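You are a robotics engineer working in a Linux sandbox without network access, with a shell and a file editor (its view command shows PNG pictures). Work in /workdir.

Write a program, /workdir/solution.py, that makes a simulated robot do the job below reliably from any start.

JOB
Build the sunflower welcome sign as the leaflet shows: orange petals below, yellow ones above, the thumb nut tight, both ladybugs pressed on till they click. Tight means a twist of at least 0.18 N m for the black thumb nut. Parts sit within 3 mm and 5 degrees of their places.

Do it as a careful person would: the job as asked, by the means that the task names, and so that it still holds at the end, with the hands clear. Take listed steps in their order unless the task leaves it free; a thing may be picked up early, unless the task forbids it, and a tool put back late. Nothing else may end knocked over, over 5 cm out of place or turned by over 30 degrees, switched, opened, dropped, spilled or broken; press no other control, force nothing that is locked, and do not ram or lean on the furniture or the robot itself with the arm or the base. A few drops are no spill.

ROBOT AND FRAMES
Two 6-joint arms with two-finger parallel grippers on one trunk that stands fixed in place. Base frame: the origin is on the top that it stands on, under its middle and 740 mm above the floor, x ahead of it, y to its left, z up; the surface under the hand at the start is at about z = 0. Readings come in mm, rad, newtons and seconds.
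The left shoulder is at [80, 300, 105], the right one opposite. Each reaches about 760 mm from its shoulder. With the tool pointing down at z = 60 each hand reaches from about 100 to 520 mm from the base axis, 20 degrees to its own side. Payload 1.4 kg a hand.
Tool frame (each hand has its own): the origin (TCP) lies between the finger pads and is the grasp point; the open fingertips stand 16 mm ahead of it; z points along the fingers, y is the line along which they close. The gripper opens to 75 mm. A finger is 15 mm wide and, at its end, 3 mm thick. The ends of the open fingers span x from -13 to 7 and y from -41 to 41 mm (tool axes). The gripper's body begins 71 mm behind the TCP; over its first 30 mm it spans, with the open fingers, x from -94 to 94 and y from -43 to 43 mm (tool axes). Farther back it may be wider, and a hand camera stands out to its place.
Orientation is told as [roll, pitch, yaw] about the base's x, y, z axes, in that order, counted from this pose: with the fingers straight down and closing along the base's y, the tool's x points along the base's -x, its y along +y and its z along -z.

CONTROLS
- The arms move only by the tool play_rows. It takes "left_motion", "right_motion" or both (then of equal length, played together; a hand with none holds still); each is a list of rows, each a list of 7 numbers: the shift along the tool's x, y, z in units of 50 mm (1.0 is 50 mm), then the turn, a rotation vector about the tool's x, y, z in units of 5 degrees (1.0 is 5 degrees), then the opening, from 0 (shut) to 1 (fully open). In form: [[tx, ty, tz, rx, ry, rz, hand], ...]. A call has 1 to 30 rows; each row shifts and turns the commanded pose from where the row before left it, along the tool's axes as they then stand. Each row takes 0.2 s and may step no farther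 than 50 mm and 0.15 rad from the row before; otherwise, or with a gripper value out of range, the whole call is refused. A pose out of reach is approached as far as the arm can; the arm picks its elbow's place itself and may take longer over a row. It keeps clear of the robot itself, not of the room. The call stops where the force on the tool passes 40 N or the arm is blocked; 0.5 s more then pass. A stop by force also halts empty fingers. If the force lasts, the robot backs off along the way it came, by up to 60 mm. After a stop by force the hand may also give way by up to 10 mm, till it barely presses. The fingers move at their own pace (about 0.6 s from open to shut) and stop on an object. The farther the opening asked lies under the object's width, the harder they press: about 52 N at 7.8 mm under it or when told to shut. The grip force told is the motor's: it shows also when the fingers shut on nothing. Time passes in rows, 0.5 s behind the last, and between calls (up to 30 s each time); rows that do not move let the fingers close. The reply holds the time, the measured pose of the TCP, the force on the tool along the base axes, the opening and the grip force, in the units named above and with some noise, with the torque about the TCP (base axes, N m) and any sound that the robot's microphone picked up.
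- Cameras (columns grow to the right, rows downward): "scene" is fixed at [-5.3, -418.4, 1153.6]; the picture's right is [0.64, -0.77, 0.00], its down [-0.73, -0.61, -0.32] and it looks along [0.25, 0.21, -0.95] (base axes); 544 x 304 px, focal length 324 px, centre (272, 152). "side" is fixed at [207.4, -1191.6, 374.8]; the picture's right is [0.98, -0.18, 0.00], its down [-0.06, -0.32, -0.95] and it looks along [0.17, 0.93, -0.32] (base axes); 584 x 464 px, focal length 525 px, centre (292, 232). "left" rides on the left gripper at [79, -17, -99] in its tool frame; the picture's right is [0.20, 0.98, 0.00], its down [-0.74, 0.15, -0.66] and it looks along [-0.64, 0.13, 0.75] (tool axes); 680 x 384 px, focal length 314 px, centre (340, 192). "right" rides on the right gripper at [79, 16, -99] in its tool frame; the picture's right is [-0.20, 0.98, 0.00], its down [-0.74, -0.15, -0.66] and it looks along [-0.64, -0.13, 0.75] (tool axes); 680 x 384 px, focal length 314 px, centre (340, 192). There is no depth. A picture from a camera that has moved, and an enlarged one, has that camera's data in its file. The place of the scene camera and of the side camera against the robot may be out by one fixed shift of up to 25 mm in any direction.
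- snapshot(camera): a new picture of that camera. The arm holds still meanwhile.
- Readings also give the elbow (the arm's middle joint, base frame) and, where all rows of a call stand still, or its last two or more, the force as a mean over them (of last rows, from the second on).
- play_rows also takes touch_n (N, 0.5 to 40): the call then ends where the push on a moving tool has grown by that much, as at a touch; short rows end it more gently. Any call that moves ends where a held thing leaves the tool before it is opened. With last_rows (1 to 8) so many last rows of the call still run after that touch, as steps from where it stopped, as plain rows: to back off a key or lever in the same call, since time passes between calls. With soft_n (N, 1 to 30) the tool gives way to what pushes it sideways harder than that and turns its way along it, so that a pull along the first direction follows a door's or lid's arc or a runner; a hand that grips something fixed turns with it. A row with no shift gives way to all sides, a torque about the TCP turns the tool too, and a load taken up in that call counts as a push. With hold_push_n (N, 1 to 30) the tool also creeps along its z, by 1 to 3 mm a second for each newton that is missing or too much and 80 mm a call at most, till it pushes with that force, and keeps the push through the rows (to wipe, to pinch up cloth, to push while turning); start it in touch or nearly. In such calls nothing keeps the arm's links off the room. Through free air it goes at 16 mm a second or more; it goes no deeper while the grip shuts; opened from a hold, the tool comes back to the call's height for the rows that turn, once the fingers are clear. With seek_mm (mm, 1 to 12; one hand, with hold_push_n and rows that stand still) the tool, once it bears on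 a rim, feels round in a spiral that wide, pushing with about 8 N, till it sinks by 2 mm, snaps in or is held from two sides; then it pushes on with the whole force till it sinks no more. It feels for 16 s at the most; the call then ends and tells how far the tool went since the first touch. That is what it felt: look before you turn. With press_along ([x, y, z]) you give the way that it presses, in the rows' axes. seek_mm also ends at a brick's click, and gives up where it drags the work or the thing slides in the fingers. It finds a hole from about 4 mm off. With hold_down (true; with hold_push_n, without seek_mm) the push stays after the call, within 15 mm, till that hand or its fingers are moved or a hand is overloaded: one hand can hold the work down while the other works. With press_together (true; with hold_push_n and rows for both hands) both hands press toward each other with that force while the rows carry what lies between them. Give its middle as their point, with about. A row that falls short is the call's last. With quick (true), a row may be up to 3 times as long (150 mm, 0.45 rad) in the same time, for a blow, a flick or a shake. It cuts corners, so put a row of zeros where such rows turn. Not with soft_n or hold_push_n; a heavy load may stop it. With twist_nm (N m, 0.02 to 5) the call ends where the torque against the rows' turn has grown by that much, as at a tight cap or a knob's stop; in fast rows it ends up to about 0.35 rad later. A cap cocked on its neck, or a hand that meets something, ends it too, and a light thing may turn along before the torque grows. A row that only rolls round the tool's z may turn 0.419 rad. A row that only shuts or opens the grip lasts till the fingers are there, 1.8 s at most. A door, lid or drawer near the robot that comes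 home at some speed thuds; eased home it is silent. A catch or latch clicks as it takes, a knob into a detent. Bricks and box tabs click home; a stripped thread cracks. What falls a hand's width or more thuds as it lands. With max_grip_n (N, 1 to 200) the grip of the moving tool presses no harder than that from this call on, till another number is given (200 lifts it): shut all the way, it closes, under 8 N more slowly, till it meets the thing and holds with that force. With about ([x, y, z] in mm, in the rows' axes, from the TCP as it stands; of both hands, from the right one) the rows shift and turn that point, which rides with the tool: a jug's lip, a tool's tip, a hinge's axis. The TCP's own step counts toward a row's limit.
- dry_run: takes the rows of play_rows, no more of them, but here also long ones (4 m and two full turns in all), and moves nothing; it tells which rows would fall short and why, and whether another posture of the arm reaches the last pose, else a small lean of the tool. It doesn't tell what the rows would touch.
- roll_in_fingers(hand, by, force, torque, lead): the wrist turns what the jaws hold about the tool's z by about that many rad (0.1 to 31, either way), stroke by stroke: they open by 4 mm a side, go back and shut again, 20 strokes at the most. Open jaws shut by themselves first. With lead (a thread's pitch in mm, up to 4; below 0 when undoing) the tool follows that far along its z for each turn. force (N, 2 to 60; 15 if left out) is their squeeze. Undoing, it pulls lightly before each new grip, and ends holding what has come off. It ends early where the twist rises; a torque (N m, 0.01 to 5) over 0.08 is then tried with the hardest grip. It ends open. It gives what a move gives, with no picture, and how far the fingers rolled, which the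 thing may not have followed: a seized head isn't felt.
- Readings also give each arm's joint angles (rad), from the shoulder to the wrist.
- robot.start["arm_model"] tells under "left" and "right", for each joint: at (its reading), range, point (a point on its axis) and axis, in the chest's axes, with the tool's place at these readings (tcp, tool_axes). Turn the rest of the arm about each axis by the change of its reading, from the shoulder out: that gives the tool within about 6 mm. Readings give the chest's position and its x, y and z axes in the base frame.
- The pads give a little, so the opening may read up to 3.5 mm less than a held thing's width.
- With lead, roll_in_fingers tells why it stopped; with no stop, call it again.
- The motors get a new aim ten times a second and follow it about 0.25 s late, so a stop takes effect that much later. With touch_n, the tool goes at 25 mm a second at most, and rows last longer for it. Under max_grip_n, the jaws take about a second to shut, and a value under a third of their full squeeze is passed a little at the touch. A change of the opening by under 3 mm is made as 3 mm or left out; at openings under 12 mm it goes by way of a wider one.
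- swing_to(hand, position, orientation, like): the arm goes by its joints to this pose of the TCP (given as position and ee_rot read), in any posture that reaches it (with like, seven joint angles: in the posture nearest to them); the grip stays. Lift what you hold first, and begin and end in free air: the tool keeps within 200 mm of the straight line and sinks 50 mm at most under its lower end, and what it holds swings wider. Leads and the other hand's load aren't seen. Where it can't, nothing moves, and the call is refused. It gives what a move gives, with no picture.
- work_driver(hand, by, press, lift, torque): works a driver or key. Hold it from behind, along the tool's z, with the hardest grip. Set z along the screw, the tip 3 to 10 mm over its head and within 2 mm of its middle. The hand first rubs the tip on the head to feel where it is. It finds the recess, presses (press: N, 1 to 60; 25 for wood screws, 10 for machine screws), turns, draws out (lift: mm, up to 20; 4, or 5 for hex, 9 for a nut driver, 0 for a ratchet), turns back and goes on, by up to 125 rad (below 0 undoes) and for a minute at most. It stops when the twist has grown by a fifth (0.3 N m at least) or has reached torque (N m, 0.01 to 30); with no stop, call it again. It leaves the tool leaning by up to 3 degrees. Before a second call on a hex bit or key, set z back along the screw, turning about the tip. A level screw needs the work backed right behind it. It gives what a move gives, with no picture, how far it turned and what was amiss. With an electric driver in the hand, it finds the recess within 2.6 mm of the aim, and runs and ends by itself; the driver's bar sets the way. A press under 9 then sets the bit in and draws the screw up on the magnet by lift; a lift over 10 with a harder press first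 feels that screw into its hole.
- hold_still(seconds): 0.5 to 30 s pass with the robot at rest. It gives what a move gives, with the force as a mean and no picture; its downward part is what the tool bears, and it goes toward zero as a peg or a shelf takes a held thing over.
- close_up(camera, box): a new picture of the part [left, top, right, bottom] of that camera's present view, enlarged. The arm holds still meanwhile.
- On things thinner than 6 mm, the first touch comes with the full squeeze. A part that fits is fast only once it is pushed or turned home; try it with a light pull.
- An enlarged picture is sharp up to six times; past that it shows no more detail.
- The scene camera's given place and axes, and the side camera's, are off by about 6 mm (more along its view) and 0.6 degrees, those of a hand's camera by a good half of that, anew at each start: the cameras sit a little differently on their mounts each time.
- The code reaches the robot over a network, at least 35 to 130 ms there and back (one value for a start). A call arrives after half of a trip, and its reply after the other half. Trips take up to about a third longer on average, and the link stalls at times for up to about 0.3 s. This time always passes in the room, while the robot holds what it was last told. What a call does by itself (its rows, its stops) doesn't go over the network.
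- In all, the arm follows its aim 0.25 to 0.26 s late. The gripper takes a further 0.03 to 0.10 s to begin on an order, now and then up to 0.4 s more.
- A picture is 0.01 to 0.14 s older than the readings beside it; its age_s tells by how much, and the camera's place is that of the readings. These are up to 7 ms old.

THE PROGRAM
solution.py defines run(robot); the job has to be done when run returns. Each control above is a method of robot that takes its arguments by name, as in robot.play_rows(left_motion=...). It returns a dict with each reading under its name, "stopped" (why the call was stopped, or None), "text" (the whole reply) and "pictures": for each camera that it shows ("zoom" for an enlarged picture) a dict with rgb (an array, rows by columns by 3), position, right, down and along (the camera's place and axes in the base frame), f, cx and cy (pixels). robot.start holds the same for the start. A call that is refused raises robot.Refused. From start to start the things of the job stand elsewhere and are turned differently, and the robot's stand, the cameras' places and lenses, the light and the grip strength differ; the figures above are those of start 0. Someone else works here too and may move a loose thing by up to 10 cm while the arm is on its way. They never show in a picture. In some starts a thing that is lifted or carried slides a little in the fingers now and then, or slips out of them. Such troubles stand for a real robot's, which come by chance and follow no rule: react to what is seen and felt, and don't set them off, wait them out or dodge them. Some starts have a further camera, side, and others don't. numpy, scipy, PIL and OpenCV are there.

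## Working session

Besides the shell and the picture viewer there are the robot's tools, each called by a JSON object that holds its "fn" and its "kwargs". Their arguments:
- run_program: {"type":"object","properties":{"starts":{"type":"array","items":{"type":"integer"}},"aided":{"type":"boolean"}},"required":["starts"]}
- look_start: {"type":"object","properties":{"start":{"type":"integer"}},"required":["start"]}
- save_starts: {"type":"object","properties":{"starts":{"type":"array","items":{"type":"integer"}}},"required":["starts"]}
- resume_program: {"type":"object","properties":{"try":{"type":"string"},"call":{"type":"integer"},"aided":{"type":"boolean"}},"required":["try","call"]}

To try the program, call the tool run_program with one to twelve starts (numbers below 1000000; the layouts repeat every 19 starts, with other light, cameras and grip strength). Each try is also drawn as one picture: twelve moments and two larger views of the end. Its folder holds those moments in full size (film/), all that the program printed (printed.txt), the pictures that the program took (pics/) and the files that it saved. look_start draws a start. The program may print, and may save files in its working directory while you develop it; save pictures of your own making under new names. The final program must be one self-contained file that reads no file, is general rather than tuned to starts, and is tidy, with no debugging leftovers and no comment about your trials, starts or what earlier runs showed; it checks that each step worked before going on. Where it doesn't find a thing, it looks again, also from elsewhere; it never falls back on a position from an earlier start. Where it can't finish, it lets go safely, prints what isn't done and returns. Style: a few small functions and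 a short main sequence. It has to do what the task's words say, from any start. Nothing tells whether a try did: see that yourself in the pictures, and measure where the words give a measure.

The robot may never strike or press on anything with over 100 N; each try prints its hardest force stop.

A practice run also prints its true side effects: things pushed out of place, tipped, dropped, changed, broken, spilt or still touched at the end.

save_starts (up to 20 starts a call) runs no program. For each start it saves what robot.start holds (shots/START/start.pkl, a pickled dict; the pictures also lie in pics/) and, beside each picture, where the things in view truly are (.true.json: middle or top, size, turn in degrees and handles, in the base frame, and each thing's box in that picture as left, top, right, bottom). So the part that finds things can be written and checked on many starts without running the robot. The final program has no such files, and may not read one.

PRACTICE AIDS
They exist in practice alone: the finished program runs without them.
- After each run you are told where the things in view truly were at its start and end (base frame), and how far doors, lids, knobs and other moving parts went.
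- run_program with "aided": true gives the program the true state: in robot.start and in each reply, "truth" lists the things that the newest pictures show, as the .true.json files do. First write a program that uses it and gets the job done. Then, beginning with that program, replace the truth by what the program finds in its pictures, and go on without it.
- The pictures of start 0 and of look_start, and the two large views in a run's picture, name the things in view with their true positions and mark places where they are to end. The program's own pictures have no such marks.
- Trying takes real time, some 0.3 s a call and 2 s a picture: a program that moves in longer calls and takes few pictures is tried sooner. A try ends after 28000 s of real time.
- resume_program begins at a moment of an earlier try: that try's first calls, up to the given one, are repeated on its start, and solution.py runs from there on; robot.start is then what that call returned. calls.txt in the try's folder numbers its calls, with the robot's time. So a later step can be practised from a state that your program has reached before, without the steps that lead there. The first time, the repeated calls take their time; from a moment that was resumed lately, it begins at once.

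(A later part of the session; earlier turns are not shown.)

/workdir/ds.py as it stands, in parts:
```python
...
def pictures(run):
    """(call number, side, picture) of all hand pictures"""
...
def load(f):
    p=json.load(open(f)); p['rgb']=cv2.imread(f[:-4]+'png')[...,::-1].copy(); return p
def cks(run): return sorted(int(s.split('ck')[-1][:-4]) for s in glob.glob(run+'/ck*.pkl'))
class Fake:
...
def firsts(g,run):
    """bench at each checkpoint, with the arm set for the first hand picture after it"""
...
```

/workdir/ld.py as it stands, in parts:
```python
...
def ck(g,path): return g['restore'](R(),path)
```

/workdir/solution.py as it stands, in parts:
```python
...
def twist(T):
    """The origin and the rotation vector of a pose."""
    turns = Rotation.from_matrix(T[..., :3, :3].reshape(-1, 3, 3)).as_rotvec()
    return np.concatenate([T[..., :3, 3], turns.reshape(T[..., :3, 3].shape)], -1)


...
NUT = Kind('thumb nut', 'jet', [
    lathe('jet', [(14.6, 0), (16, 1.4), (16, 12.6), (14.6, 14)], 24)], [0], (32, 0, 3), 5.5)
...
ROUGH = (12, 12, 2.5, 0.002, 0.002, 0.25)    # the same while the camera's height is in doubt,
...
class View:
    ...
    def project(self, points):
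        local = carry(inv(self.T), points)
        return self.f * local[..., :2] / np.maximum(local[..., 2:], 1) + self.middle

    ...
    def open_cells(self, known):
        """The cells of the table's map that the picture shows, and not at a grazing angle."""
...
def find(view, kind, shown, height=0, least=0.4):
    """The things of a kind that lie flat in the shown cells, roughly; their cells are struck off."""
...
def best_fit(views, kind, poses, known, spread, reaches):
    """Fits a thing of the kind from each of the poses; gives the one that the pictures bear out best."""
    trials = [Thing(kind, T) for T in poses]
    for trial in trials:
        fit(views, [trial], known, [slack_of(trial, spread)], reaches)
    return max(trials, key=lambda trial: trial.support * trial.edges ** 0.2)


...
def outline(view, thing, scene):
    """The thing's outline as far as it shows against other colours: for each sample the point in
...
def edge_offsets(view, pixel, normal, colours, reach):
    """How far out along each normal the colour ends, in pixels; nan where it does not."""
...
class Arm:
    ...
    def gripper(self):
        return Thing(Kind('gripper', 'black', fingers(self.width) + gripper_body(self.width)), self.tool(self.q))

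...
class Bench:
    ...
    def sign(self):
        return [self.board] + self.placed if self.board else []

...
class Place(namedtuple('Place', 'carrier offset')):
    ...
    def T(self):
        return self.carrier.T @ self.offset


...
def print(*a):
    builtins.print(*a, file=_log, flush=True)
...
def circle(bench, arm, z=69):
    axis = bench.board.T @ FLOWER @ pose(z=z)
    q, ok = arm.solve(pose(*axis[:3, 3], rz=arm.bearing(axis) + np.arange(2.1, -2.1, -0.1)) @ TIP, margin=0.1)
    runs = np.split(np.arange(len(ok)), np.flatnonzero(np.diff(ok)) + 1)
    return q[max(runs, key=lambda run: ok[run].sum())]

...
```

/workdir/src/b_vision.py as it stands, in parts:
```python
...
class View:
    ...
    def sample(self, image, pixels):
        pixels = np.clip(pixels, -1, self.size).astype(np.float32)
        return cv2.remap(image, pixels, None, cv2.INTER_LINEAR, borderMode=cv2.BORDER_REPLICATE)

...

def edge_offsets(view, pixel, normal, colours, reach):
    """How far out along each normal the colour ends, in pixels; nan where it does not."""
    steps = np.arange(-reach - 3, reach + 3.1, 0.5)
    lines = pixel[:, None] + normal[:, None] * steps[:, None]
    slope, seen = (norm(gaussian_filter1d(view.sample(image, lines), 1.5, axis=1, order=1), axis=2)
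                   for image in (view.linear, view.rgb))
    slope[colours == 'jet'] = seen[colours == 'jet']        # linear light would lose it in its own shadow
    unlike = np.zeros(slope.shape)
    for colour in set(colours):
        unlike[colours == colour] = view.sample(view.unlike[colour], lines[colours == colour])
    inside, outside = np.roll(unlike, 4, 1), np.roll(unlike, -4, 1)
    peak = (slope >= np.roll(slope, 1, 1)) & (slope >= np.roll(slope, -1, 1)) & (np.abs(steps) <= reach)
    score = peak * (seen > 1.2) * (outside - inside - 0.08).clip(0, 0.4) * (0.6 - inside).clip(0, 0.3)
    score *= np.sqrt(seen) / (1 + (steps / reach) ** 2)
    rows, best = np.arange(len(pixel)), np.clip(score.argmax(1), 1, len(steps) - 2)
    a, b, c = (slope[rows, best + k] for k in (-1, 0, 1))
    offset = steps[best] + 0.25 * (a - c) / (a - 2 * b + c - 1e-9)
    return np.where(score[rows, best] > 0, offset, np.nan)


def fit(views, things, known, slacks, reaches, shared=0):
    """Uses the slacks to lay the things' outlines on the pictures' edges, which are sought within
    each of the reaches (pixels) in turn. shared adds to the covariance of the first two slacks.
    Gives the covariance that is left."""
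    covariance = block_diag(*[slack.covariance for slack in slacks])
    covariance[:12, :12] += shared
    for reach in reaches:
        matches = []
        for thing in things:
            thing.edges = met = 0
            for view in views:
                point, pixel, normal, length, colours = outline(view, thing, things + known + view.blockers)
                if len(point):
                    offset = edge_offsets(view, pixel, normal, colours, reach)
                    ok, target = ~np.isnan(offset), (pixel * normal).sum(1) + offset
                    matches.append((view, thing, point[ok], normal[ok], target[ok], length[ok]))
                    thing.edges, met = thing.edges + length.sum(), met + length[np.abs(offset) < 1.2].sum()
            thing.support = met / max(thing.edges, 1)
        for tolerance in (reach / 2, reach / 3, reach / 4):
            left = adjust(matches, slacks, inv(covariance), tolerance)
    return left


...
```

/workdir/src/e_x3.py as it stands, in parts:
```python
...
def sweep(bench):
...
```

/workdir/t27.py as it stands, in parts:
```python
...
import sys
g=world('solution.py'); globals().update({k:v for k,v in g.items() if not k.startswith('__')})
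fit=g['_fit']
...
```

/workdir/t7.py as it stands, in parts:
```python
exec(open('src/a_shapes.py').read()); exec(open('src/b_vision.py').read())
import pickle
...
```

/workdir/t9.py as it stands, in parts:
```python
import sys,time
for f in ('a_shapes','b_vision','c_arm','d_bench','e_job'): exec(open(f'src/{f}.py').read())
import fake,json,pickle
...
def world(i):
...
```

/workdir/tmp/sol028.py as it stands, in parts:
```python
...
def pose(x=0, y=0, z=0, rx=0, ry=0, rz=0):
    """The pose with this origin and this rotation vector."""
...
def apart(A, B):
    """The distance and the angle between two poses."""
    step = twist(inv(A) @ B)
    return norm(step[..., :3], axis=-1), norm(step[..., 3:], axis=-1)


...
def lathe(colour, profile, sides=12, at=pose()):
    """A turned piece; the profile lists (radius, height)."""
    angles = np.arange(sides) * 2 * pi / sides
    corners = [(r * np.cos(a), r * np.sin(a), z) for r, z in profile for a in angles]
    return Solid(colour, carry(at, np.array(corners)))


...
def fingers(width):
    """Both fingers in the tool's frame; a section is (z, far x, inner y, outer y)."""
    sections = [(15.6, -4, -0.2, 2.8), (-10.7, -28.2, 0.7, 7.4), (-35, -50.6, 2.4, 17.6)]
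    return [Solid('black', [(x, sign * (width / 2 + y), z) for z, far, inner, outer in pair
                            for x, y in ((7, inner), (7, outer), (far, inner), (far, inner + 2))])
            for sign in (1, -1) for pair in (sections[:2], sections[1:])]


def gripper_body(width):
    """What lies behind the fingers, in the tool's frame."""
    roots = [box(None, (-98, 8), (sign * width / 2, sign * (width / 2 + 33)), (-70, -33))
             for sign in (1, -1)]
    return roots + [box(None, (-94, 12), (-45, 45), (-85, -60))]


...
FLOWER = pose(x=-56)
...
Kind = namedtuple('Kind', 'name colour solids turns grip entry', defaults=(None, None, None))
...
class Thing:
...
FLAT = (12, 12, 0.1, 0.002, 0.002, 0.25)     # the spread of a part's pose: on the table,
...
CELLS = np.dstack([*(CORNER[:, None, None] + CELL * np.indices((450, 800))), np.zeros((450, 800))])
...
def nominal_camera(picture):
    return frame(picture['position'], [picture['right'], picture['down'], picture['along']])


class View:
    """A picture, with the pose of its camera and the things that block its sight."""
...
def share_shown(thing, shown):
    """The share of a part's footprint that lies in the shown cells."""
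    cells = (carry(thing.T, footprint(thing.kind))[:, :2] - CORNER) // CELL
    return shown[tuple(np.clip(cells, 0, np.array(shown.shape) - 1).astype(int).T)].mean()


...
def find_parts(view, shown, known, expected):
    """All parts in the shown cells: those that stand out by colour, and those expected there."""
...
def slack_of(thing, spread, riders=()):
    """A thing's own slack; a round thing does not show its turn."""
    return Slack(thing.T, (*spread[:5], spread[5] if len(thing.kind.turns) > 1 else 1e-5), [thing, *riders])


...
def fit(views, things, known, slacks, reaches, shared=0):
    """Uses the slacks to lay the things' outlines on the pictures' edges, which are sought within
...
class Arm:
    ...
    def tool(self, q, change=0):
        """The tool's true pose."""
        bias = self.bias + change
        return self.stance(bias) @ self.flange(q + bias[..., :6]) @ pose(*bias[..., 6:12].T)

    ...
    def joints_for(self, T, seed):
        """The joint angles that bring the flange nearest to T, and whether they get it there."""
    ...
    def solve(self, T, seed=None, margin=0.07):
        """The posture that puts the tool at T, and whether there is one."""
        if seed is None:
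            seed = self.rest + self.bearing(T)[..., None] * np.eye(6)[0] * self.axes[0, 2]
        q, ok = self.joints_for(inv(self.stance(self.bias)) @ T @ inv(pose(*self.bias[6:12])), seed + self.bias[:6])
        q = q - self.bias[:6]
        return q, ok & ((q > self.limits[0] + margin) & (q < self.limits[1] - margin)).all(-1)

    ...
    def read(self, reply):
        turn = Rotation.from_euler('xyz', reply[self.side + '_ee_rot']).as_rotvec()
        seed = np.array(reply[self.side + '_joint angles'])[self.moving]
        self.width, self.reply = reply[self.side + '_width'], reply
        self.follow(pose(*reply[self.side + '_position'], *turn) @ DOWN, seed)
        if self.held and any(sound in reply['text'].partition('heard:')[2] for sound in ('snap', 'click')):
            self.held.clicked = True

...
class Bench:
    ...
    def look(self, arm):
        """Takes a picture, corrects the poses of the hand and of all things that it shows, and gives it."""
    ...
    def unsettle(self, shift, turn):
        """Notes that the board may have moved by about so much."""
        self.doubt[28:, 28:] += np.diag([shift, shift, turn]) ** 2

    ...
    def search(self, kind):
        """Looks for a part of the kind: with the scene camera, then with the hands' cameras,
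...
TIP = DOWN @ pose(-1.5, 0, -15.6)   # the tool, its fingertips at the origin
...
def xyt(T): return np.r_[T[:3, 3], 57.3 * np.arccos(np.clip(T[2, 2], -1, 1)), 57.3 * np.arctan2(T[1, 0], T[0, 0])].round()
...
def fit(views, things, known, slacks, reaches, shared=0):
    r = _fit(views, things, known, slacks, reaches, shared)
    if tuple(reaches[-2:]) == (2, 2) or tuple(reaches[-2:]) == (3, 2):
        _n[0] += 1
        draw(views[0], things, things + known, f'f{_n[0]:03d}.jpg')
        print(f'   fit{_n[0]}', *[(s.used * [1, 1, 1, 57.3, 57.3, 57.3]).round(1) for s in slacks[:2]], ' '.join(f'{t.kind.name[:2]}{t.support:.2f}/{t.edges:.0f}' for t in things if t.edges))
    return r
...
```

View /workdir/tmp/m.png

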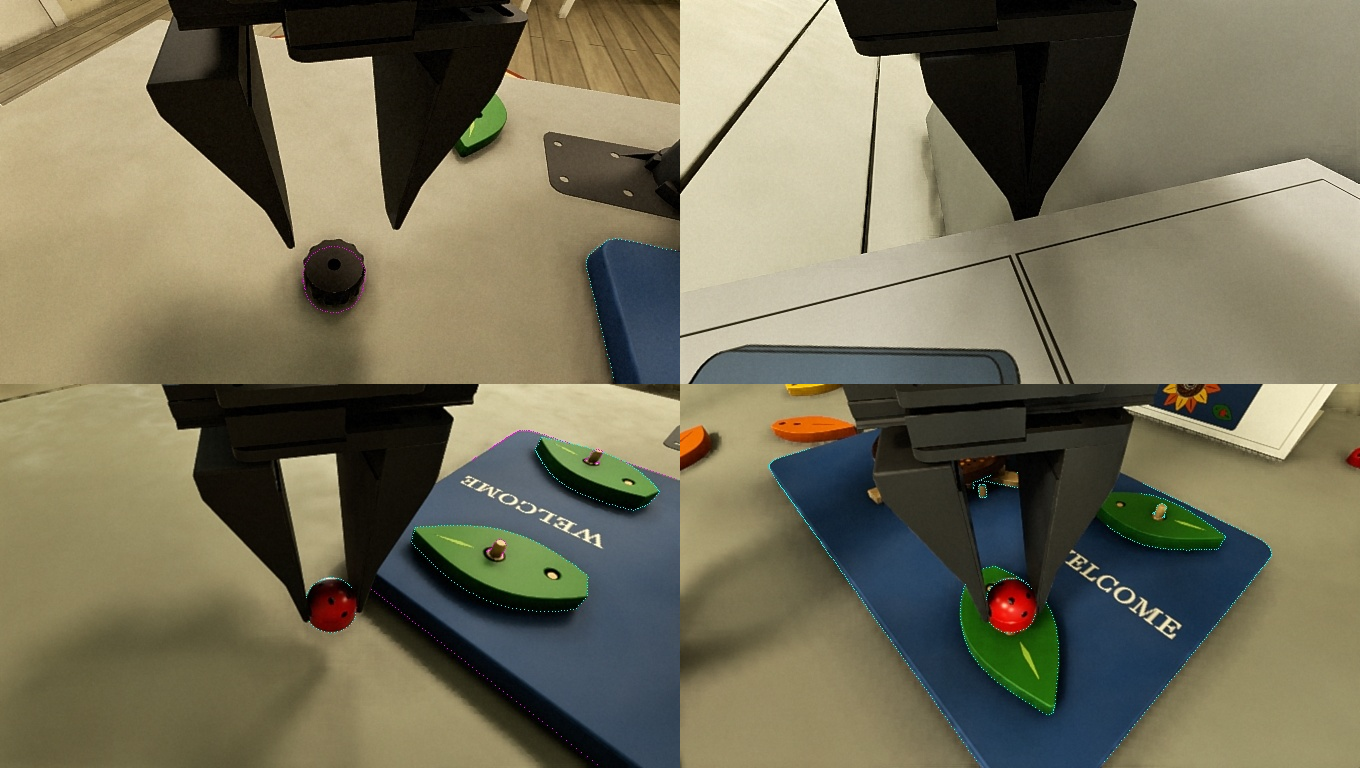

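```bash
cd /workdir; cat ld.py ds.py | head -70; ls runs/028_start0/pics | head -8; grep -n snapshot runs/028_start0/calls.txt | head -5; cat runs/028_start0/pics/$(ls runs/028_start0/pics | grep json | sed -n 20p)
```

```text
import runpy, types, os, pickle, numpy as np
def world(sol):
    cwd=os.getcwd(); os.chdir('/workdir/tmp')
    g={}; exec(compile(open(os.path.join(cwd,sol)).read(),sol,'exec'),g); os.chdir(cwd)
    import builtins; g['print']=builtins.print
    return g
class R: start={}
def ck(g,path): return g['restore'](R(),path)
from ld import *
import glob, json, cv2
def pictures(run):
    """(call number, side, picture) of all hand pictures"""
    calls=[l.split() for l in open(run+'/calls.txt')]
    snaps=[int(c[0]) for c in calls if c[3]=='snapshot']
    pics=[f for f in glob.glob(run+'/pics/*.json') if f.endswith(('right.json','left.json','scene.json','side.json')) and '/000_' not in f]
    pics.sort(key=lambda f:int(os.path.basename(f).split('_')[0]))
    assert len(pics)==len(snaps),(len(pics),len(snaps))
    for c,f in zip(snaps,pics):
        if f.endswith(('right.json','left.json')): yield c,int(f.endswith('left.json')),f
def load(f):
    p=json.load(open(f)); p['rgb']=cv2.imread(f[:-4]+'png')[...,::-1].copy(); return p
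def cks(run): return sorted(int(s.split('ck')[-1][:-4]) for s in glob.glob(run+'/ck*.pkl'))
class Fake:
    def __init__(s,p,side): s.p,s.side=p,side
    def snapshot(s,camera): return {'pictures':{camera:s.p}}
def lasts(g,run):
    """bench at each checkpoint, with the arm and the picture taken right before it"""
    P={c:(a,f) for c,a,f in pictures(run)}
    for c in cks(run):
        if c in P:
            b=ck(g,f'{run}/ck{c}.pkl'); arm=b.arms[P[c][0]]
            if arm.held: continue
            arm.robot=Fake(load(P[c][1]),arm.side)
            yield c,b,arm
def firsts(g,run):
    """bench at each checkpoint, with the arm set for the first hand picture after it"""
    P=list(pictures(run)); C=cks(run)
    for c,nxt in zip(C,C[1:]+[10**6]):
        k=[p for p in P if c<p[0]<=nxt]
        if not k: continue
        b=ck(g,f'{run}/ck{c}.pkl')
        if any(a.held for a in b.arms): continue
        p=load(k[0][2]); arm=b.arms[k[0][1]]; arm.robot=Fake(p,arm.side); arm.width=56
        arm.q=arm.solve(g['nominal_camera'](p)@np.linalg.inv(arm.mount))[0]
        yield c,b,arm
000_left.json
000_left.png
000_right.json
000_right.png
000_scene.json
000_scene.png
000_side.json
000_side.png
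3:3 2.5 s snapshot
4:4 2.7 s snapshot
18:18 19.8 s snapshot
21:21 24.1 s snapshot
24:24 27.8 s snapshot
{"position": [74.2, -81.8, 249.3], "right": [-0.3381, 0.8393, -0.426], "down": [0.6022, 0.5407, 0.5873], "along": [0.7233, -0.058, -0.6882], "f": 314.0, "cx": 340.0, "cy": 192.0, "age_s": 0.05}
```

```bash
cd /workdir; cat > t30.py <<'E'
from ds import *
import sys
g=world('solution.py'); globals().update({k:v for k,v in g.items() if not k.startswith('__')})
run='runs/028_start0'
tiles=[]
for c,b,arm in firsts(g,run):
    if not 135<c<200: continue
    arm.width=43
    view=arm.view(); view.blockers=[arm.gripper()]+b.fixed
    known=b.sign(); shown=view.open_cells(known)
    found=find(view,NUT,shown.copy())
    for t in found:
        px=view.project(t.T[None,:3,3])[0].astype(int)
        print(c,twist(t.T),t.support,px)
        x0,y0=px-60
        def tile(t):
            im=cv2.resize(view.rgb[max(y0,0):y0+120,x0:x0+120,::-1].astype(np.uint8),None,fx=3,fy=3,interpolation=cv2.INTER_CUBIC)
            im=(255*(im/255)**0.6).astype(np.uint8)
            p,pix,n,l,col=outline(view,t,[t]+view.blockers)
            off=edge_offsets(view,pix,n,col,12)
            for a,nn,o in zip(pix,n,off):
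                cv2.circle(im,tuple(((a-[x0,max(y0,0)]+.5)*3).astype(int).tolist()),1,(255,255,0),-1)
                if o==o: cv2.circle(im,tuple(((a+nn*o-[x0,max(y0,0)]+.5)*3).astype(int).tolist()),1,(0,0,255),-1)
            return np.pad(im,((0,360-im.shape[0]),(0,360-im.shape[1]),(0,0)))
        row=[tile(t)]
        t2=best_fit([view],NUT,[t.T],known,ROUGH,(16,5,2)); print('  ',twist(t2.T),t2.support); row.append(tile(t2))
        m=cv2.resize((view.unlike['jet'][max(y0,0):y0+120,x0:x0+120]*400).clip(0,255).astype(np.uint8),(360,360)); row.append(np.dstack([m]*3))
        tiles.append(np.hstack(row))
cv2.imwrite('tmp/m.png',np.vstack(tiles[:3]))
E
OMP_NUM_THREADS=1 python t30.py
```

```text
143 [ 198.47 -521.46    0.      0.      0.      0.  ] 0.8707482814788818 [344  99]
   [ 199.01 -522.09    2.21    0.     -0.     -0.  ] 0.4044648224321008
159 [ 199.21 -520.74    0.      0.      0.      0.  ] 0.5017064809799194 [340  99]
   [ 197.81 -520.99    1.27   -0.     -0.     -0.  ] 0.41924745578166017
175 [ 198.6  -519.97    0.      0.      0.      0.  ] 0.810169517993927 [340  98]
   [ 198.31 -520.55    2.45   -0.     -0.     -0.  ] 0.40404377961930116
191 [ 198.24 -519.63    0.      0.      0.      0.  ] 0.8662207126617432 [345 107]
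   [ 194.94 -520.93    1.09   -0.      0.      0.  ] 0.6500593446283026
```

View /workdir/tmp/m.png

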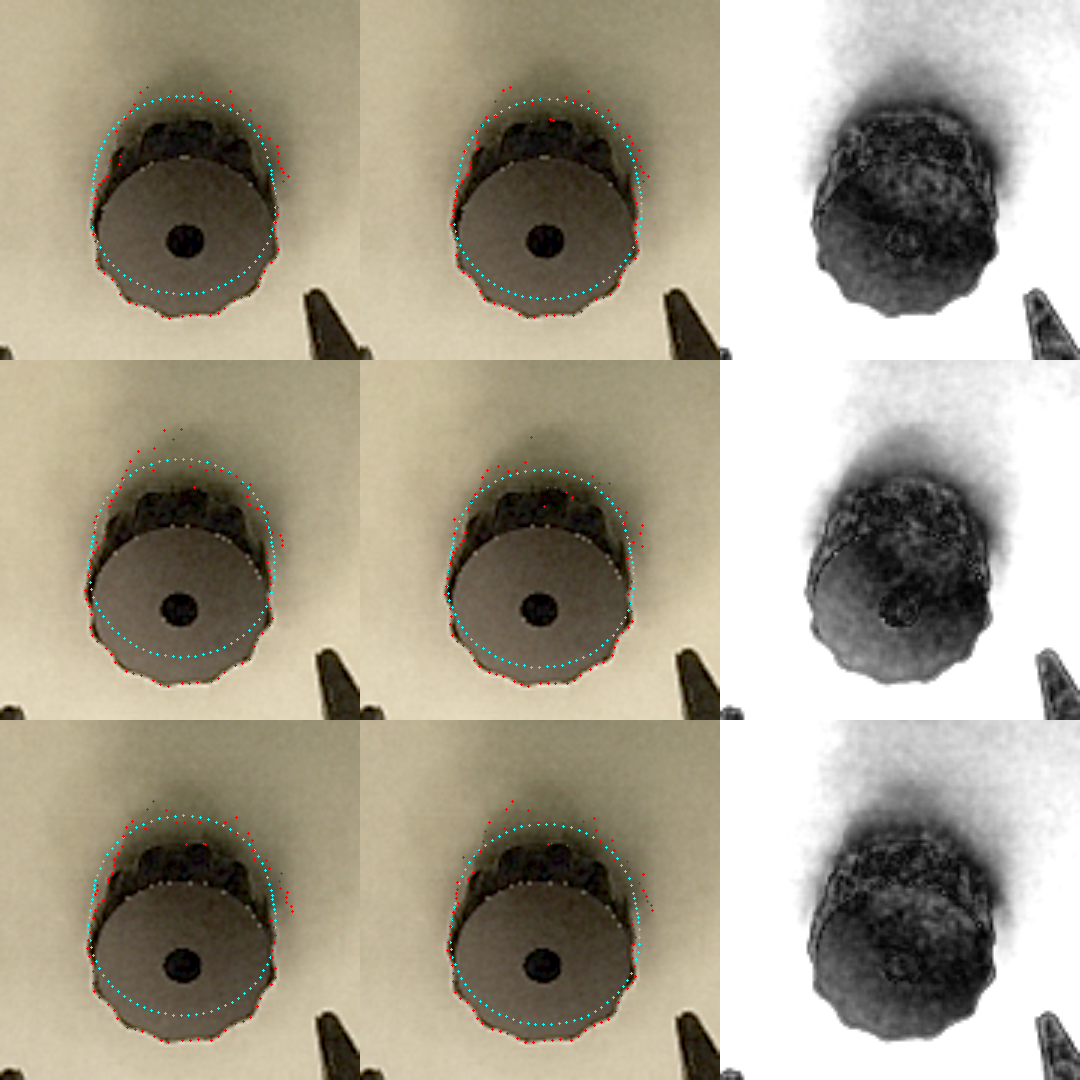

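```bash
cd /workdir; cat > t31.py <<'E'
# dataset of nut views: crop-free, (picture path, camera T, cast, blockers, known, nut guess, kind of view)
from ds import *
import sys
out=[]
for run in sorted(glob.glob('runs/025_*'))+sorted(glob.glob('runs/028_*')):
    old='025' in run
    g=world('tmp/sol025.py' if old else 'tmp/sol028.py')
    C=cks(run)
    try: P=list(pictures(run))
    except AssertionError: print('skip',run); continue
    for c,nxt in zip(C,C[1:]+[10**6]):
        ks=[p for p in P if c<p[0]<=nxt]
        if not ks or c<10: continue
        b=ck(g,f'{run}/ck{c}.pkl')
        nuts=[t for t in b.loose if t.kind.name=='thumb nut']
        if not nuts: continue
        for k in ks[:1]:
            p=load(k[2]); arm=b.arms[k[1]]
            q,ok=arm.joints_for(g['nominal_camera'](p)@np.linalg.inv(arm.mount),arm.solve(g['nominal_camera'](p)@np.linalg.inv(arm.mount))[0])
            arm.error=np.eye(4); T=arm.tool(q)@arm.sight.T
            loc=(np.linalg.inv(T)@nuts[0].T)[:3,3]; px=314*loc[:2]/loc[2]+[340,192]
            if 0<loc[2]<380 and 40<px[0]<640 and 30<px[1]<350: out.append((k[2],T,arm.cast,arm.tool(q),nuts[0].T,loc[2]))
    print(run,len(out),flush=True)
pickle.dump(out,open('tmp/nuts.pkl','wb'))
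E
OMP_NUM_THREADS=1 python t31.py 2>&1 | tail -20
```

```text
runs/025_start12 3
runs/025_start2 6
runs/025_start3 12
runs/025_start6 15
runs/025_start7 18
runs/025_start9 25
runs/028_start0 31
runs/028_start10 33
runs/028_start12 35
runs/028_start16 35
runs/028_start18 36
runs/028_start2 42
runs/028_start3 42
runs/028_start4 45
runs/028_start5 46
runs/028_start7 46
runs/028_start8 46
runs/028_start9 46
```

```bash
cd /workdir; cat > t32.py <<'E'
from ds import *
import sys
src=''.join(open(f'src/{f}.py').read() for f in ('a_shapes','b_vision'))
exec(src)
D=pickle.load(open('tmp/nuts.pkl','rb'))
tiles=[];S=[]
for f,T,cast,tool,nut,dist in D:
    view=View(load(f),T,cast); view.blockers=[Thing(Kind('gripper','black',fingers(45)+gripper_body(45)),tool)]
    shown=view.open_cells([]); near=norm(CELLS-nut[:3,3],axis=2)<45
    if share_shown(Thing(NUT,nut),shown)<0.9: continue
    PARTS=(NUT,)
    found=find_parts(view,shown&near,[],[Thing(NUT,nut)])
    if not found: continue
    t=min(found,key=lambda t:apart(t.T,nut)[0])
    fit([view],[t],[],[slack_of(t,FLAT)],(8,4,2,2))
    px=view.project(t.T[None,:3,3]+[0,0,7])[0]; h=int(314/dist*30); x0,y0=(px-h).astype(int)
    M=np.float32([[1,0,-x0],[0,1,-y0]]); s=150/(2*h)
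    im=cv2.resize(cv2.warpAffine(view.rgb[...,::-1],M,(2*h,2*h)),(150,150),interpolation=cv2.INTER_CUBIC).clip(0,255)
    im=(255*(im/255)**0.6).astype(np.uint8)
    for a in outline(view,t,[t]+view.blockers)[1]: cv2.circle(im,tuple(((a-[x0,y0]+.5)*s).astype(int).tolist()),0,(255,255,0),-1)
    cv2.putText(im,f'{t.support:.2f} {dist:.0f}',(2,12),0,.4,(0,0,255)); tiles.append(im); S.append(t.support)
print(np.sort(S).round(2))
tiles+=[tiles[0]*0]*(-len(tiles)%8)
cv2.imwrite('tmp/m.png',np.vstack([np.hstack(tiles[i:i+8]) for i in range(0,len(tiles),8)]))
E
OMP_NUM_THREADS=1 python t32.py
```

```text
[0.32 0.4  0.41 0.45 0.46 0.49 0.5  0.52 0.59 0.62 0.64 0.65 0.66 0.66
 0.68 0.7  0.71 0.71 0.74 0.77 0.79 0.83 0.89 0.9  0.93 0.93 0.99 1.  ]
```

View /workdir/tmp/m.png

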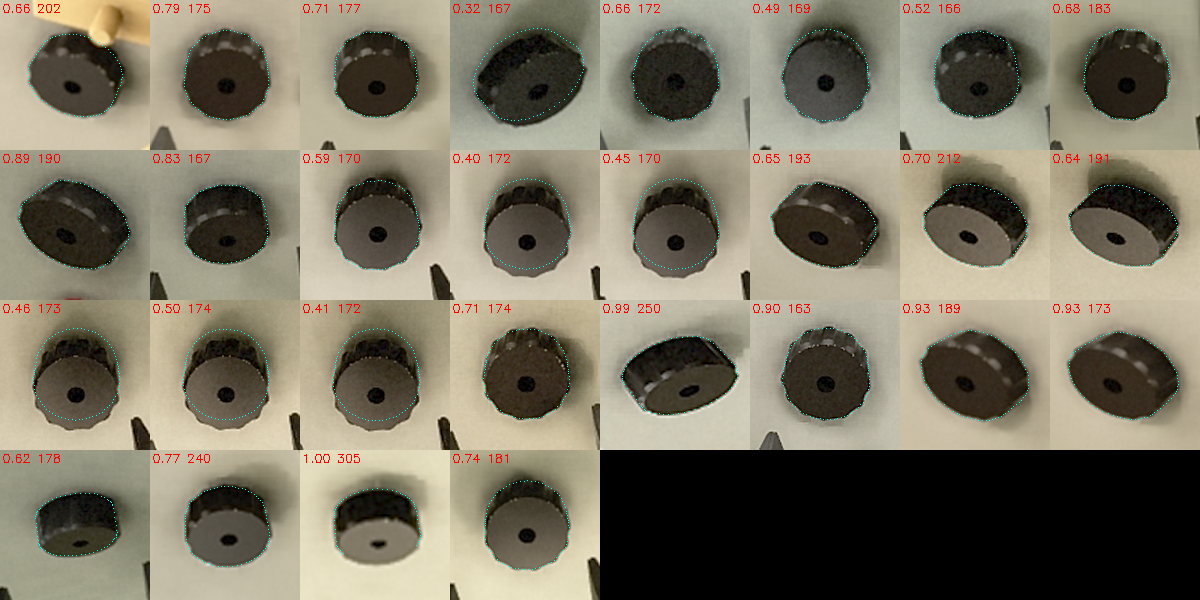

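```bash
cd /workdir; python - <<'E'
s=open('src/b_vision.py').read()
a=s.index('def edge_offsets('); b=s.index('def fit(')
s=s[:a]+'''def edge_offsets(view, pixel, normal, colours, reach):
    """How far out along each normal the colour ends, in pixels; nan where it does not."""
    steps = np.arange(-reach - 3, reach + 3.1, 0.5)
    lines = pixel[:, None] + normal[:, None] * steps[:, None]
    slope, seen = (norm(gaussian_filter1d(view.sample(image, lines), 1.5, axis=1, order=1), axis=2)
                   for image in (view.linear, view.rgb))
    unlike = np.zeros(slope.shape)
    for colour in set(colours):
        unlike[colours == colour] = view.sample(view.unlike[colour], lines[colours == colour])
    inside = np.roll(unlike, 4, 1)
    change = np.roll(unlike, -4, 1) - inside
    jet = colours == 'jet'      # it has the colour of its own shadow, so only a sharp step tells them apart
    if jet.any():
        light = np.log(view.sample(view.rgb, lines[jet]).mean(2) + OFF)
        slope[jet] = gaussian_filter1d(light, 1.5, axis=1, order=1)
        change[jet] = GAIN * (slope[jet] - gaussian_filter1d(light, WIDE, axis=1, order=1))
    peak = (slope >= np.roll(slope, 1, 1)) & (slope >= np.roll(slope, -1, 1)) & (np.abs(steps) <= reach)
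    score = peak * (seen > 1.2) * (change - 0.08).clip(0, 0.4) * (0.6 - inside).clip(0, 0.3)
    score *= np.sqrt(seen) / (1 + (steps / reach) ** 2)
    rows, best = np.arange(len(pixel)), np.clip(score.argmax(1), 1, len(steps) - 2)
    a, b, c = (slope[rows, best + k] for k in (-1, 0, 1))
    offset = steps[best] + 0.25 * (a - c) / (a - 2 * b + c - 1e-9)
    return np.where(score[rows, best] > 0, offset, np.nan)


'''+s[b:]
open('src/b_vision.py','w').write(s)
s=open('t32.py').read()
s=s.replace("exec(src)","exec(src); OFF,GAIN,WIDE=map(float,sys.argv[1:4]); RR=float(sys.argv[4])\nNUT=Kind('thumb nut','jet',[lathe('jet', [(RR-1.2, 0), (RR, 1.2), (RR, 12.8), (RR-1.2, 14)], 24)], [0], (32, 0, 3), 5.5)")
open('t32.py','w').write(s)
E
for p in "30 4 4 16" "30 6 4 16" "30 6 4 15.6" "60 8 4 15.6" "60 12 4 15.6" "30 6 6 15.6" "60 8 6 15.6"; do echo $p; OMP_NUM_THREADS=1 python t32.py $p | tr '\n' ' '; echo; done
```

```text
30 4 4 16
[0.69 0.7  0.72 0.72 0.72 0.72 0.73 0.73 0.75 0.79 0.82 0.87 0.87 0.88  0.88 0.89 0.89 0.89 0.91 0.91 0.91 0.92 0.95 0.96 0.98 0.98 0.99 1.  ] 
30 6 4 16
[0.7  0.72 0.72 0.73 0.74 0.74 0.75 0.78 0.78 0.8  0.83 0.87 0.88 0.88  0.89 0.89 0.89 0.91 0.91 0.92 0.92 0.93 0.95 0.97 0.98 0.98 0.99 1.  ] 
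30 6 4 15.6
[0.48 0.53 0.57 0.59 0.61 0.61 0.62 0.63 0.65 0.67 0.67 0.68 0.68 0.7  0.71 0.73 0.73 0.77 0.77 0.78 0.83 0.85 0.86 0.87 0.91 0.95 0.98 1.  ] 
60 8 4 15.6
[0.44 0.5  0.54 0.56 0.58 0.59 0.62 0.62 0.62 0.63 0.64 0.65 0.66 0.67  0.67 0.69 0.69 0.71 0.72 0.73 0.81 0.82 0.85 0.85 0.9  0.94 0.99 1.  ] 
60 12 4 15.6
[0.45 0.51 0.55 0.56 0.6  0.6  0.62 0.62 0.63 0.63 0.65 0.65 0.67 0.68  0.7  0.71 0.71 0.72 0.73 0.74 0.81 0.82 0.85 0.85 0.9  0.94 0.99 1.  ] 
30 6 6 15.6
[0.48 0.54 0.55 0.59 0.61 0.62 0.63 0.64 0.65 0.65 0.65 0.66 0.68 0.68  0.7  0.73 0.74 0.75 0.77 0.81 0.83 0.85 0.85 0.87 0.91 0.95 0.98 1.  ] 
60 8 6 15.6
[0.42 0.5  0.55 0.55 0.58 0.61 0.62 0.62 0.62 0.63 0.65 0.65 0.66 0.67  0.68 0.71 0.71 0.72 0.73 0.73 0.81 0.83 0.85 0.85 0.9  0.94 0.99 1.  ] 
```

View /workdir/tmp/m.png

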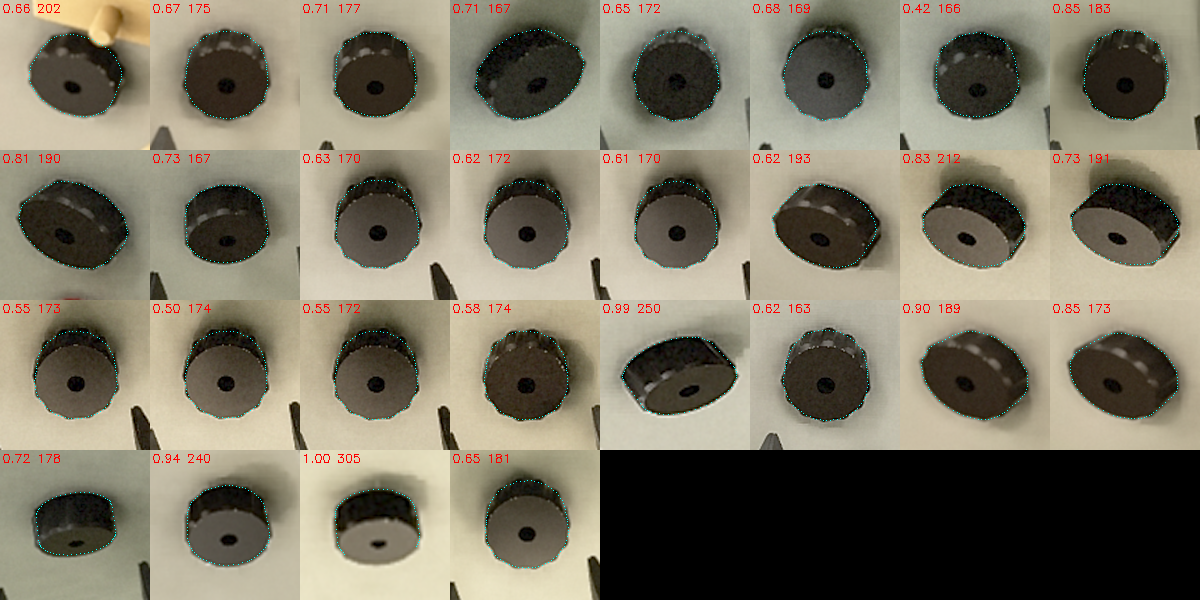

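```bash
cd /workdir; sed -i 's/(RR-1.2, 0), (RR, 1.2), (RR, 12.8), (RR-1.2, 14)/(RR-CH, 0), (RR, CH), (RR, HH-CH), (RR-CH, HH)/; s/RR=float(sys.argv\[4\])/RR,CH,HH=map(float,sys.argv[4:7])/; s/print(np.sort(S).round(2))/print(np.sort(S).round(2)[:6],np.mean(S).round(3))/' t32.py
for p in "16 1.2 14" "16.3 1.2 14" "16 0.3 14" "15.7 0.3 14" "15.4 0.3 14" "15.7 0.3 15" "16 0.6 14.5" "15.7 0.6 14.5" "15.7 0.1 14"; do echo -n "$p: "; OMP_NUM_THREADS=1 python t32.py 30 6 4 $p | tr '\n' ' '; echo; done
```

```text
16 1.2 14: [0.7  0.72 0.72 0.73 0.74 0.74] 0.858 
16.3 1.2 14: [0.55 0.56 0.61 0.66 0.74 0.75] 0.823 
16 0.3 14: [0.51 0.53 0.57 0.57 0.61 0.62] 0.754 
15.7 0.3 14: [0.58 0.62 0.64 0.64 0.72 0.72] 0.789 
15.4 0.3 14: [0.49 0.53 0.54 0.57 0.59 0.6 ] 0.726 
15.7 0.3 15: [0.45 0.49 0.53 0.55 0.56 0.61] 0.7 
16 0.6 14.5: [0.43 0.52 0.55 0.56 0.59 0.6 ] 0.742 
15.7 0.6 14.5: [0.54 0.63 0.65 0.68 0.72 0.73] 0.795 
15.7 0.1 14: [0.56 0.59 0.63 0.65 0.66 0.66] 0.766 
```

```bash
cd /workdir; python - <<'E'
s=open('src/b_vision.py').read()
a=s.index("    jet = colours == 'jet'"); b=s.index("    peak = (slope")
s=s[:a]+'''    jet = colours == 'jet'      # it has the colour of its own shadow; only a sharp step tells them apart
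    if jet.any():
        light = np.log(view.sample(view.rgb, lines[jet]) + 30)
        sharp, soft = (gaussian_filter1d(light, width, axis=1, order=1) for width in (1.5, 4))
        slope[jet] = norm(sharp, axis=2)
        change[jet] = 3.5 * (slope[jet] - norm(soft, axis=2)) * ((change[jet] > 0.08) | (sharp.sum(2) > 0))
'''+s[b:]
open('src/b_vision.py','w').write(s)
E
OMP_NUM_THREADS=1 python t32.py 30 6 4 16 1.4 14; ./mk.sh src/dbg.py src/e_x3.py
cat > t33.py <<'E'
from ds import *
import sys
g=world(sys.argv[1]); g['print']=lambda *a:None; globals().update({k:v for k,v in g.items() if not k.startswith('__') and k!='print'})
for run in ('runs/028_start0','runs/028_start4','runs/028_start10','runs/028_start18'):
    C=cks(run); P=list(pictures(run)); out=[]; held=[]
    for c,nxt in zip(C,C[1:]):
        b=ck(g,f'{run}/ck{c}.pkl'); b2=ck(g,f'{run}/ck{nxt}.pkl'); arm=b.arms[0]
        if arm.held and arm.held.kind is NUT:
            ks=[p for p in P if c<p[0]<=nxt]; nut=arm.held
            for k in ks[:-1]:
                p=load(k[2]); arm.robot=Fake(p,'right'); arm.q=arm.solve(nominal_camera(p)@inv(arm.mount))[0]
                b.look(arm); held.append(f'{nut.support:.2f} {xyt(inv(arm.grip)@inv(TIP))[:4]}')
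            b=b2; arm=b.arms[0]; nut=next(t for t in b.placed if t.kind is NUT); b.placed.remove(nut); b.strays=[nut]; arm.width=58
            for k in [p for p in P if p[0]>nxt][:10]:
                p=load(k[2]); arm.robot=Fake(p,'right'); arm.q=arm.solve(nominal_camera(p)@inv(arm.mount))[0]; b.unsettle(3,.02)
                b.look(arm); e=twist(inv(b.board.T@FLOWER@pose(z=66))@nut.T); out.append(f'{e[2]:.1f}/{np.hypot(*e[:2]):.1f}/{nut.support:.2f}')
                nut.T=b.board.T@FLOWER@pose(z=66+e[2])
            break
    print(run[-7:],*held); print('  ',*out)
E
OMP_NUM_THREADS=1 python t33.py solution.py > tmp/a.txt & OMP_NUM_THREADS=1 python t33.py tmp/sol028.py > tmp/b.txt; wait; cat tmp/a.txt tmp/b.txt
```

```text
[0.71 0.72 0.72 0.73 0.74 0.75] 0.848
_start0 0.82 [ 0. -0.  3.  0.] 0.84 [ 0. -0.  3.  0.] 0.86 [ 0. -0.  3.  1.] 0.90 [ 1. -1.  3.  1.] 0.08 [ 3. -1.  4.  0.] 0.84 [-0.  0. -0.  1.] 0.82 [2. 0. 1. 1.] 0.73 [ 3. -1.  3.  1.] 0.74 [ 4. -0.  2.  1.] 0.80 [ 1. -2.  4.  1.] 0.75 [ 1. -0.  2.  1.] 0.69 [ 1. -2.  5.  1.] 0.71 [ 3. -0.  5.  1.] 0.70 [4. 1. 5. 1.]
   1.1/3.2/1.00 1.1/0.3/0.00 1.1/0.8/0.00 1.1/0.2/0.00 1.1/0.3/0.00 1.1/0.5/0.00 1.1/0.6/0.00 1.1/0.9/0.00 1.1/0.2/0.00 1.1/0.9/0.00
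_start4 0.90 [ 1. -0.  3.  0.] 0.85 [2. 0. 2. 1.] 0.84 [2. 0. 2. 1.] 0.89 [2. 0. 3. 1.] 0.03 [2. 0. 3. 1.] 0.73 [ 2. -1.  1.  2.] 0.83 [ 1. -2.  1.  3.] 0.83 [ 1. -2.  2.  2.] 0.79 [-1. -3.  3.  0.] 0.76 [ 1. -3.  3.  0.] 0.69 [ 0. -2.  4.  1.] 0.75 [ 1. -3.  3.  1.] 0.76 [-0. -2.  5.  1.] 0.65 [-0. -2.  5.  2.]
   1.8/0.2/0.00 1.8/0.1/0.00 1.8/1.2/0.00 1.8/0.4/0.00 1.8/0.6/0.00 1.8/0.0/0.00 1.8/0.0/0.00 1.8/0.7/0.00 1.8/1.6/0.00 1.8/0.6/0.00
start10 0.81 [-0.  0.  2.  0.] 0.78 [-0. -0.  2.  0.] 0.76 [-0. -0.  2.  1.] 0.82 [-0. -0.  2.  1.] 0.79 [-1. -0.  3.  2.] 0.07 [-0.  0.  3.  2.] 0.77 [-1.  3.  1.  4.] 0.70 [-2.  3.  1.  3.] 0.80 [-0.  3.  2.  4.] 0.73 [-1.  1.  2.  2.] 0.74 [0. 1. 4. 1.] 0.84 [0. 3. 5. 1.] 0.61 [-0.  1.  4.  2.] 0.77 [-1.  2.  3.  3.] 0.69 [-1.  3.  5.  2.]
   1.8/0.0/0.00 1.8/0.0/0.00 1.8/0.0/0.00 1.8/0.0/0.00 1.8/0.0/0.00 1.8/0.7/0.00 1.8/0.6/0.00 1.8/0.2/0.00 1.8/0.1/0.00 1.8/0.1/0.00
start18 0.88 [ 3. -2.  8. 39.] 0.89 [ 3. -2.  8. 39.] 0.86 [ 2. -1.  8. 38.] 0.93 [ 2. -1.  8. 38.] 0.91 [ 2. -1.  8. 38.] 0.03 [ 3. -1.  9. 38.] 0.32 [ 5. -1.  8. 38.] 0.33 [ 4. -1.  7. 37.] 0.21 [ 3. -1.  7. 37.] 0.30 [ 4. -0.  7. 36.] 0.29 [ 2. -1.  6. 37.] 0.31 [ 2. -0.  7. 36.] 0.31 [ 3. -0.  7. 35.] 0.36 [ 3. -0.  6. 34.] 0.24 [ 3.  0.  5. 34.]
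   2.2/0.0/0.00 2.2/0.0/0.00 2.2/1.7/0.00 2.2/1.3/0.00 2.2/0.9/0.00 2.2/0.5/0.00 2.2/0.8/0.00 2.2/0.1/0.00 2.2/0.6/0.00 2.2/0.9/0.00
_start0 0.70 [ 0. -0.  3.  0.] 0.71 [ 1. -1.  3.  1.] 0.82 [ 1. -1.  3.  2.] 0.81 [ 1. -1.  2.  2.] 0.08 [ 2. -2.  3.  2.] 0.79 [-0.  0. -0.  3.] 0.83 [2. 0. 0. 3.] 0.74 [ 3. -1.  3.  2.] 0.82 [ 4. -0.  2.  1.] 0.76 [ 2. -2.  3.  1.] 0.75 [ 1. -1.  1.  2.] 0.75 [ 2. -3.  4.  1.] 0.67 [ 3. -1.  4.  2.] 0.64 [ 4. -0.  4.  1.]
   1.0/3.2/1.00 1.0/0.3/0.00 1.0/0.8/0.00 1.0/0.2/0.00 1.0/0.3/0.00 1.0/0.5/0.00 1.0/0.6/0.00 1.0/0.9/0.00 1.0/0.2/0.00 1.0/1.0/0.00
_start4 0.83 [ 1. -0.  2.  1.] 0.80 [1. 0. 2. 1.] 0.69 [1. 0. 2. 2.] 0.78 [1. 0. 2. 1.] 0.03 [-2. -0.  2.  2.] 0.80 [ 2. -1.  0.  2.] 0.78 [ 1. -1.  1.  2.] 0.75 [ 0. -2.  1.  1.] 0.87 [-1. -3.  3.  1.] 0.79 [ 1. -3.  3.  0.] 0.75 [-1. -1.  3.  1.] 0.77 [-0. -3.  2.  1.] 0.72 [-1. -2.  3.  1.] 0.67 [-1. -1.  3.  1.]
   1.8/0.2/0.00 1.8/0.1/0.00 1.8/1.2/0.00 1.8/0.4/0.00 1.8/0.6/0.00 1.8/0.0/0.00 1.8/0.0/0.00 1.8/0.7/0.00 1.8/1.6/0.00 1.8/0.6/0.00
start10 0.76 [-0.  0.  1.  1.] 0.68 [ 0. -0.  2.  1.] 0.68 [-0. -0.  2.  1.] 0.66 [-0. -0.  2.  2.] 0.72 [-0.  0.  2.  1.] 0.06 [1. 0. 2. 1.] 0.74 [-1.  4.  0.  3.] 0.83 [-1.  3. -0.  2.] 0.84 [1. 3. 0. 3.] 0.79 [-0.  1.  2.  1.] 0.83 [1. 2. 3. 0.] 0.86 [1. 3. 4. 0.] 0.66 [1. 1. 2. 1.] 0.78 [-1.  2.  2.  1.] 0.73 [0. 3. 3. 0.]
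   1.8/0.0/0.00 1.8/0.0/0.00 1.8/0.0/0.00 1.8/0.0/0.00 1.8/0.0/0.00 1.8/0.7/0.00 1.8/0.6/0.00 1.8/0.2/0.00 1.8/0.1/0.00 1.8/0.1/0.00
start18 0.86 [ 3. -2.  8. 39.] 0.90 [ 3. -2.  8. 38.] 0.85 [ 3. -2.  8. 38.] 0.82 [ 3. -2.  8. 38.] 0.86 [ 3. -2.  8. 38.] 0.01 [ 4. -2.  8. 38.] 0.32 [ 6. -2.  8. 37.] 0.30 [ 4. -2.  7. 38.] 0.20 [ 4. -2.  8. 37.] 0.23 [ 6. -1.  6. 37.] 0.24 [ 3. -2.  8. 37.] 0.31 [ 5. -2.  8. 36.] 0.32 [ 5. -1.  7. 37.] 0.31 [ 5. -1.  5. 37.] 0.24 [ 6. -1.  5. 37.]
   2.2/0.1/0.00 2.2/0.0/0.00 2.2/1.7/0.00 2.2/1.3/0.00 2.2/0.9/0.00 2.2/0.5/0.00 2.2/0.8/0.00 2.2/0.1/0.00 2.2/0.6/0.00 2.2/0.9/0.00
```

```bash
cd /workdir; cat > t34.py <<'E'
import pickle,re,numpy as np
np.set_printoptions(precision=2,suppress=True,linewidth=200)
D=pickle.load(open('runs/028_start4/sweep.pkl','rb'))
print(D[0][2][:700]); print(D[0][5])
rows=[]
for side,path,text,links,fl,piv in D:
    m=re.search(r"row (\d+): the arm would meet the robot's body",text); m0=re.search(r'fall short: rows? (\d+)',text)
    k=int(m0.group(1))-1 if m0 else None
    rows.append((side=='left',abs(path[k,0]) if k is not None else 9,bool(m),*path[0,1:],np.hypot(*(fl[0,:2,3]-piv[0,:2])),fl[0,2,3]))
R=np.array(rows)
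for s in (0,1):
    r=R[R[:,0]==s]; r=r[np.argsort(r[:,8])]
    print(s,len(r)); 
    for lo in range(150,650,50):
        x=r[(r[:,8]>=lo)&(r[:,8]<lo+50)]; print(lo,np.sort(x[:,1]), int(x[:,2].sum()))
E
python t34.py
```

```text
right hand would fall short: row 14, 15, 16 (row 14: the arm would meet the robot's body; short by 15.0 mm and 0.035 rad; no clear posture reaches the last pose from here)
[[  59.8 -300.    64.2]
 [  79.8 -299.7  105.1]
 [ 195.3 -298.4  342.5]
 [ 446.9 -295.5  360.6]
 [ 485.  -295.   285.9]
 [ 444.9 -295.   251.4]]
0 170
150 [1.   1.78 9.   9.  ] 2
200 [1.36 1.42 1.48 1.54 1.54 1.54 1.54 1.54 1.54 1.54 1.6  1.6  1.66 1.66 1.66 1.72 1.72 1.72 1.78 1.78 9.   9.   9.   9.   9.   9.   9.   9.   9.   9.  ] 20
250 [1.36 1.36 1.42 1.48 1.48 1.48 1.48 1.54 1.54 1.54 1.54 1.54 1.6  1.6  1.6  1.6  1.66 1.66 1.66 1.72 1.72 1.72 1.72 1.84 1.84] 25
300 [1.18 1.36 1.36 1.42 1.42 1.42 1.48 1.48 1.48 1.54 1.54 1.54 1.54 1.54 1.6  1.6  1.6  1.6  1.6  1.6  1.66 1.66 1.66 1.66 1.72 1.78 1.78] 27
350 [1.36 1.42 1.42 1.42 1.54 1.54 1.54 1.6  1.6  1.66 1.66 1.66 1.66 1.72 1.72 1.72 1.72 1.72 1.72 1.72 1.72 1.72 1.72 1.84 9.   9.   9.  ] 24
400 [1.42 1.54 1.54 1.6  1.6  1.6  1.6  1.6  1.6  1.6  1.72 1.72 1.72 1.72 1.72 1.72 1.78 1.78 1.84 9.   9.  ] 19
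450 [1.3  1.48 1.48 1.54 1.54 1.6  1.6  1.78 1.84 1.84 9.   9.   9.   9.   9.  ] 10
500 [1.24 1.3  1.36 1.42 1.42 1.48 1.48 1.48 1.48 1.54 1.84 9.   9.   9.   9.   9.  ] 9
550 [1.3  1.36 1.42 1.42] 1
600 [1.42] 0
1 170
150 [9. 9. 9.] 0
200 [9. 9. 9. 9. 9. 9. 9. 9. 9. 9. 9. 9. 9. 9. 9. 9. 9. 9. 9. 9. 9. 9. 9. 9. 9. 9.] 0
250 [9. 9. 9. 9. 9. 9. 9. 9. 9. 9. 9. 9. 9. 9. 9. 9. 9. 9. 9. 9. 9. 9. 9. 9. 9.] 0
300 [0.6 9.  9.  9.  9.  9.  9.  9.  9.  9.  9.  9.  9.  9.  9.  9.  9.  9.  9.  9.  9.  9.  9.  9. ] 0
350 [9. 9. 9. 9. 9. 9. 9. 9. 9. 9. 9. 9. 9. 9. 9. 9. 9. 9. 9. 9. 9. 9. 9. 9. 9. 9. 9. 9. 9. 9. 9.] 0
400 [9. 9. 9. 9. 9. 9. 9. 9. 9. 9. 9. 9. 9. 9. 9. 9. 9. 9. 9. 9. 9. 9. 9. 9. 9. 9. 9. 9.] 0
450 [9. 9. 9. 9. 9. 9. 9. 9. 9. 9. 9. 9. 9. 9.] 0
500 [9. 9. 9. 9. 9. 9. 9. 9. 9. 9.] 0
550 [9. 9. 9. 9. 9. 9. 9. 9.] 0
600 [9.] 0
```

```bash
cd /workdir; python - <<'E'
import pickle,collections
D=pickle.load(open('runs/028_start4/sweep.pkl','rb'))
print(collections.Counter(d[2][:150] for d in D if d[0]=='left').most_common(4))
import numpy as np
np.set_printoptions(precision=2,suppress=True,linewidth=200)
d=D[200]; print(d[1][:,0], d[4][:,:3,3][::3])
E
python - <<'E'
import cv2,numpy as np
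ims=[cv2.resize(cv2.imread(f'/workdir/shots/{i}/pics/000_scene.png'),None,fx=1.25,fy=1.25,interpolation=cv2.INTER_CUBIC) for i in (4,9,2,5)]
cv2.imwrite('/workdir/tmp/m.png',np.vstack([np.hstack(ims[:2]),np.hstack(ims[2:])]))
E
```

```text
[('every row is in reach', 169), ('left hand would fall short: row 1, 2, 3, 4, 5, 6, 7, 8, 9, 10, 11, 12, 13, 14, 15, 16 (row 1: joint 6 at its end (1 is at the shoulder); short by 200.', 1)]
[-0.6  -1.   -1.06 -1.12 -1.18 -1.24 -1.3  -1.36 -1.42 -1.48 -1.54 -1.6  -1.66 -1.72 -1.78 -1.84] [[219.38 427.41  95.61]
 [134.98 489.86  95.61]
 [ 99.78 500.26  95.61]
 [ 63.28 504.18  95.61]
 [ 26.67 501.5   95.61]
 [ -8.87 492.32  95.61]]
```

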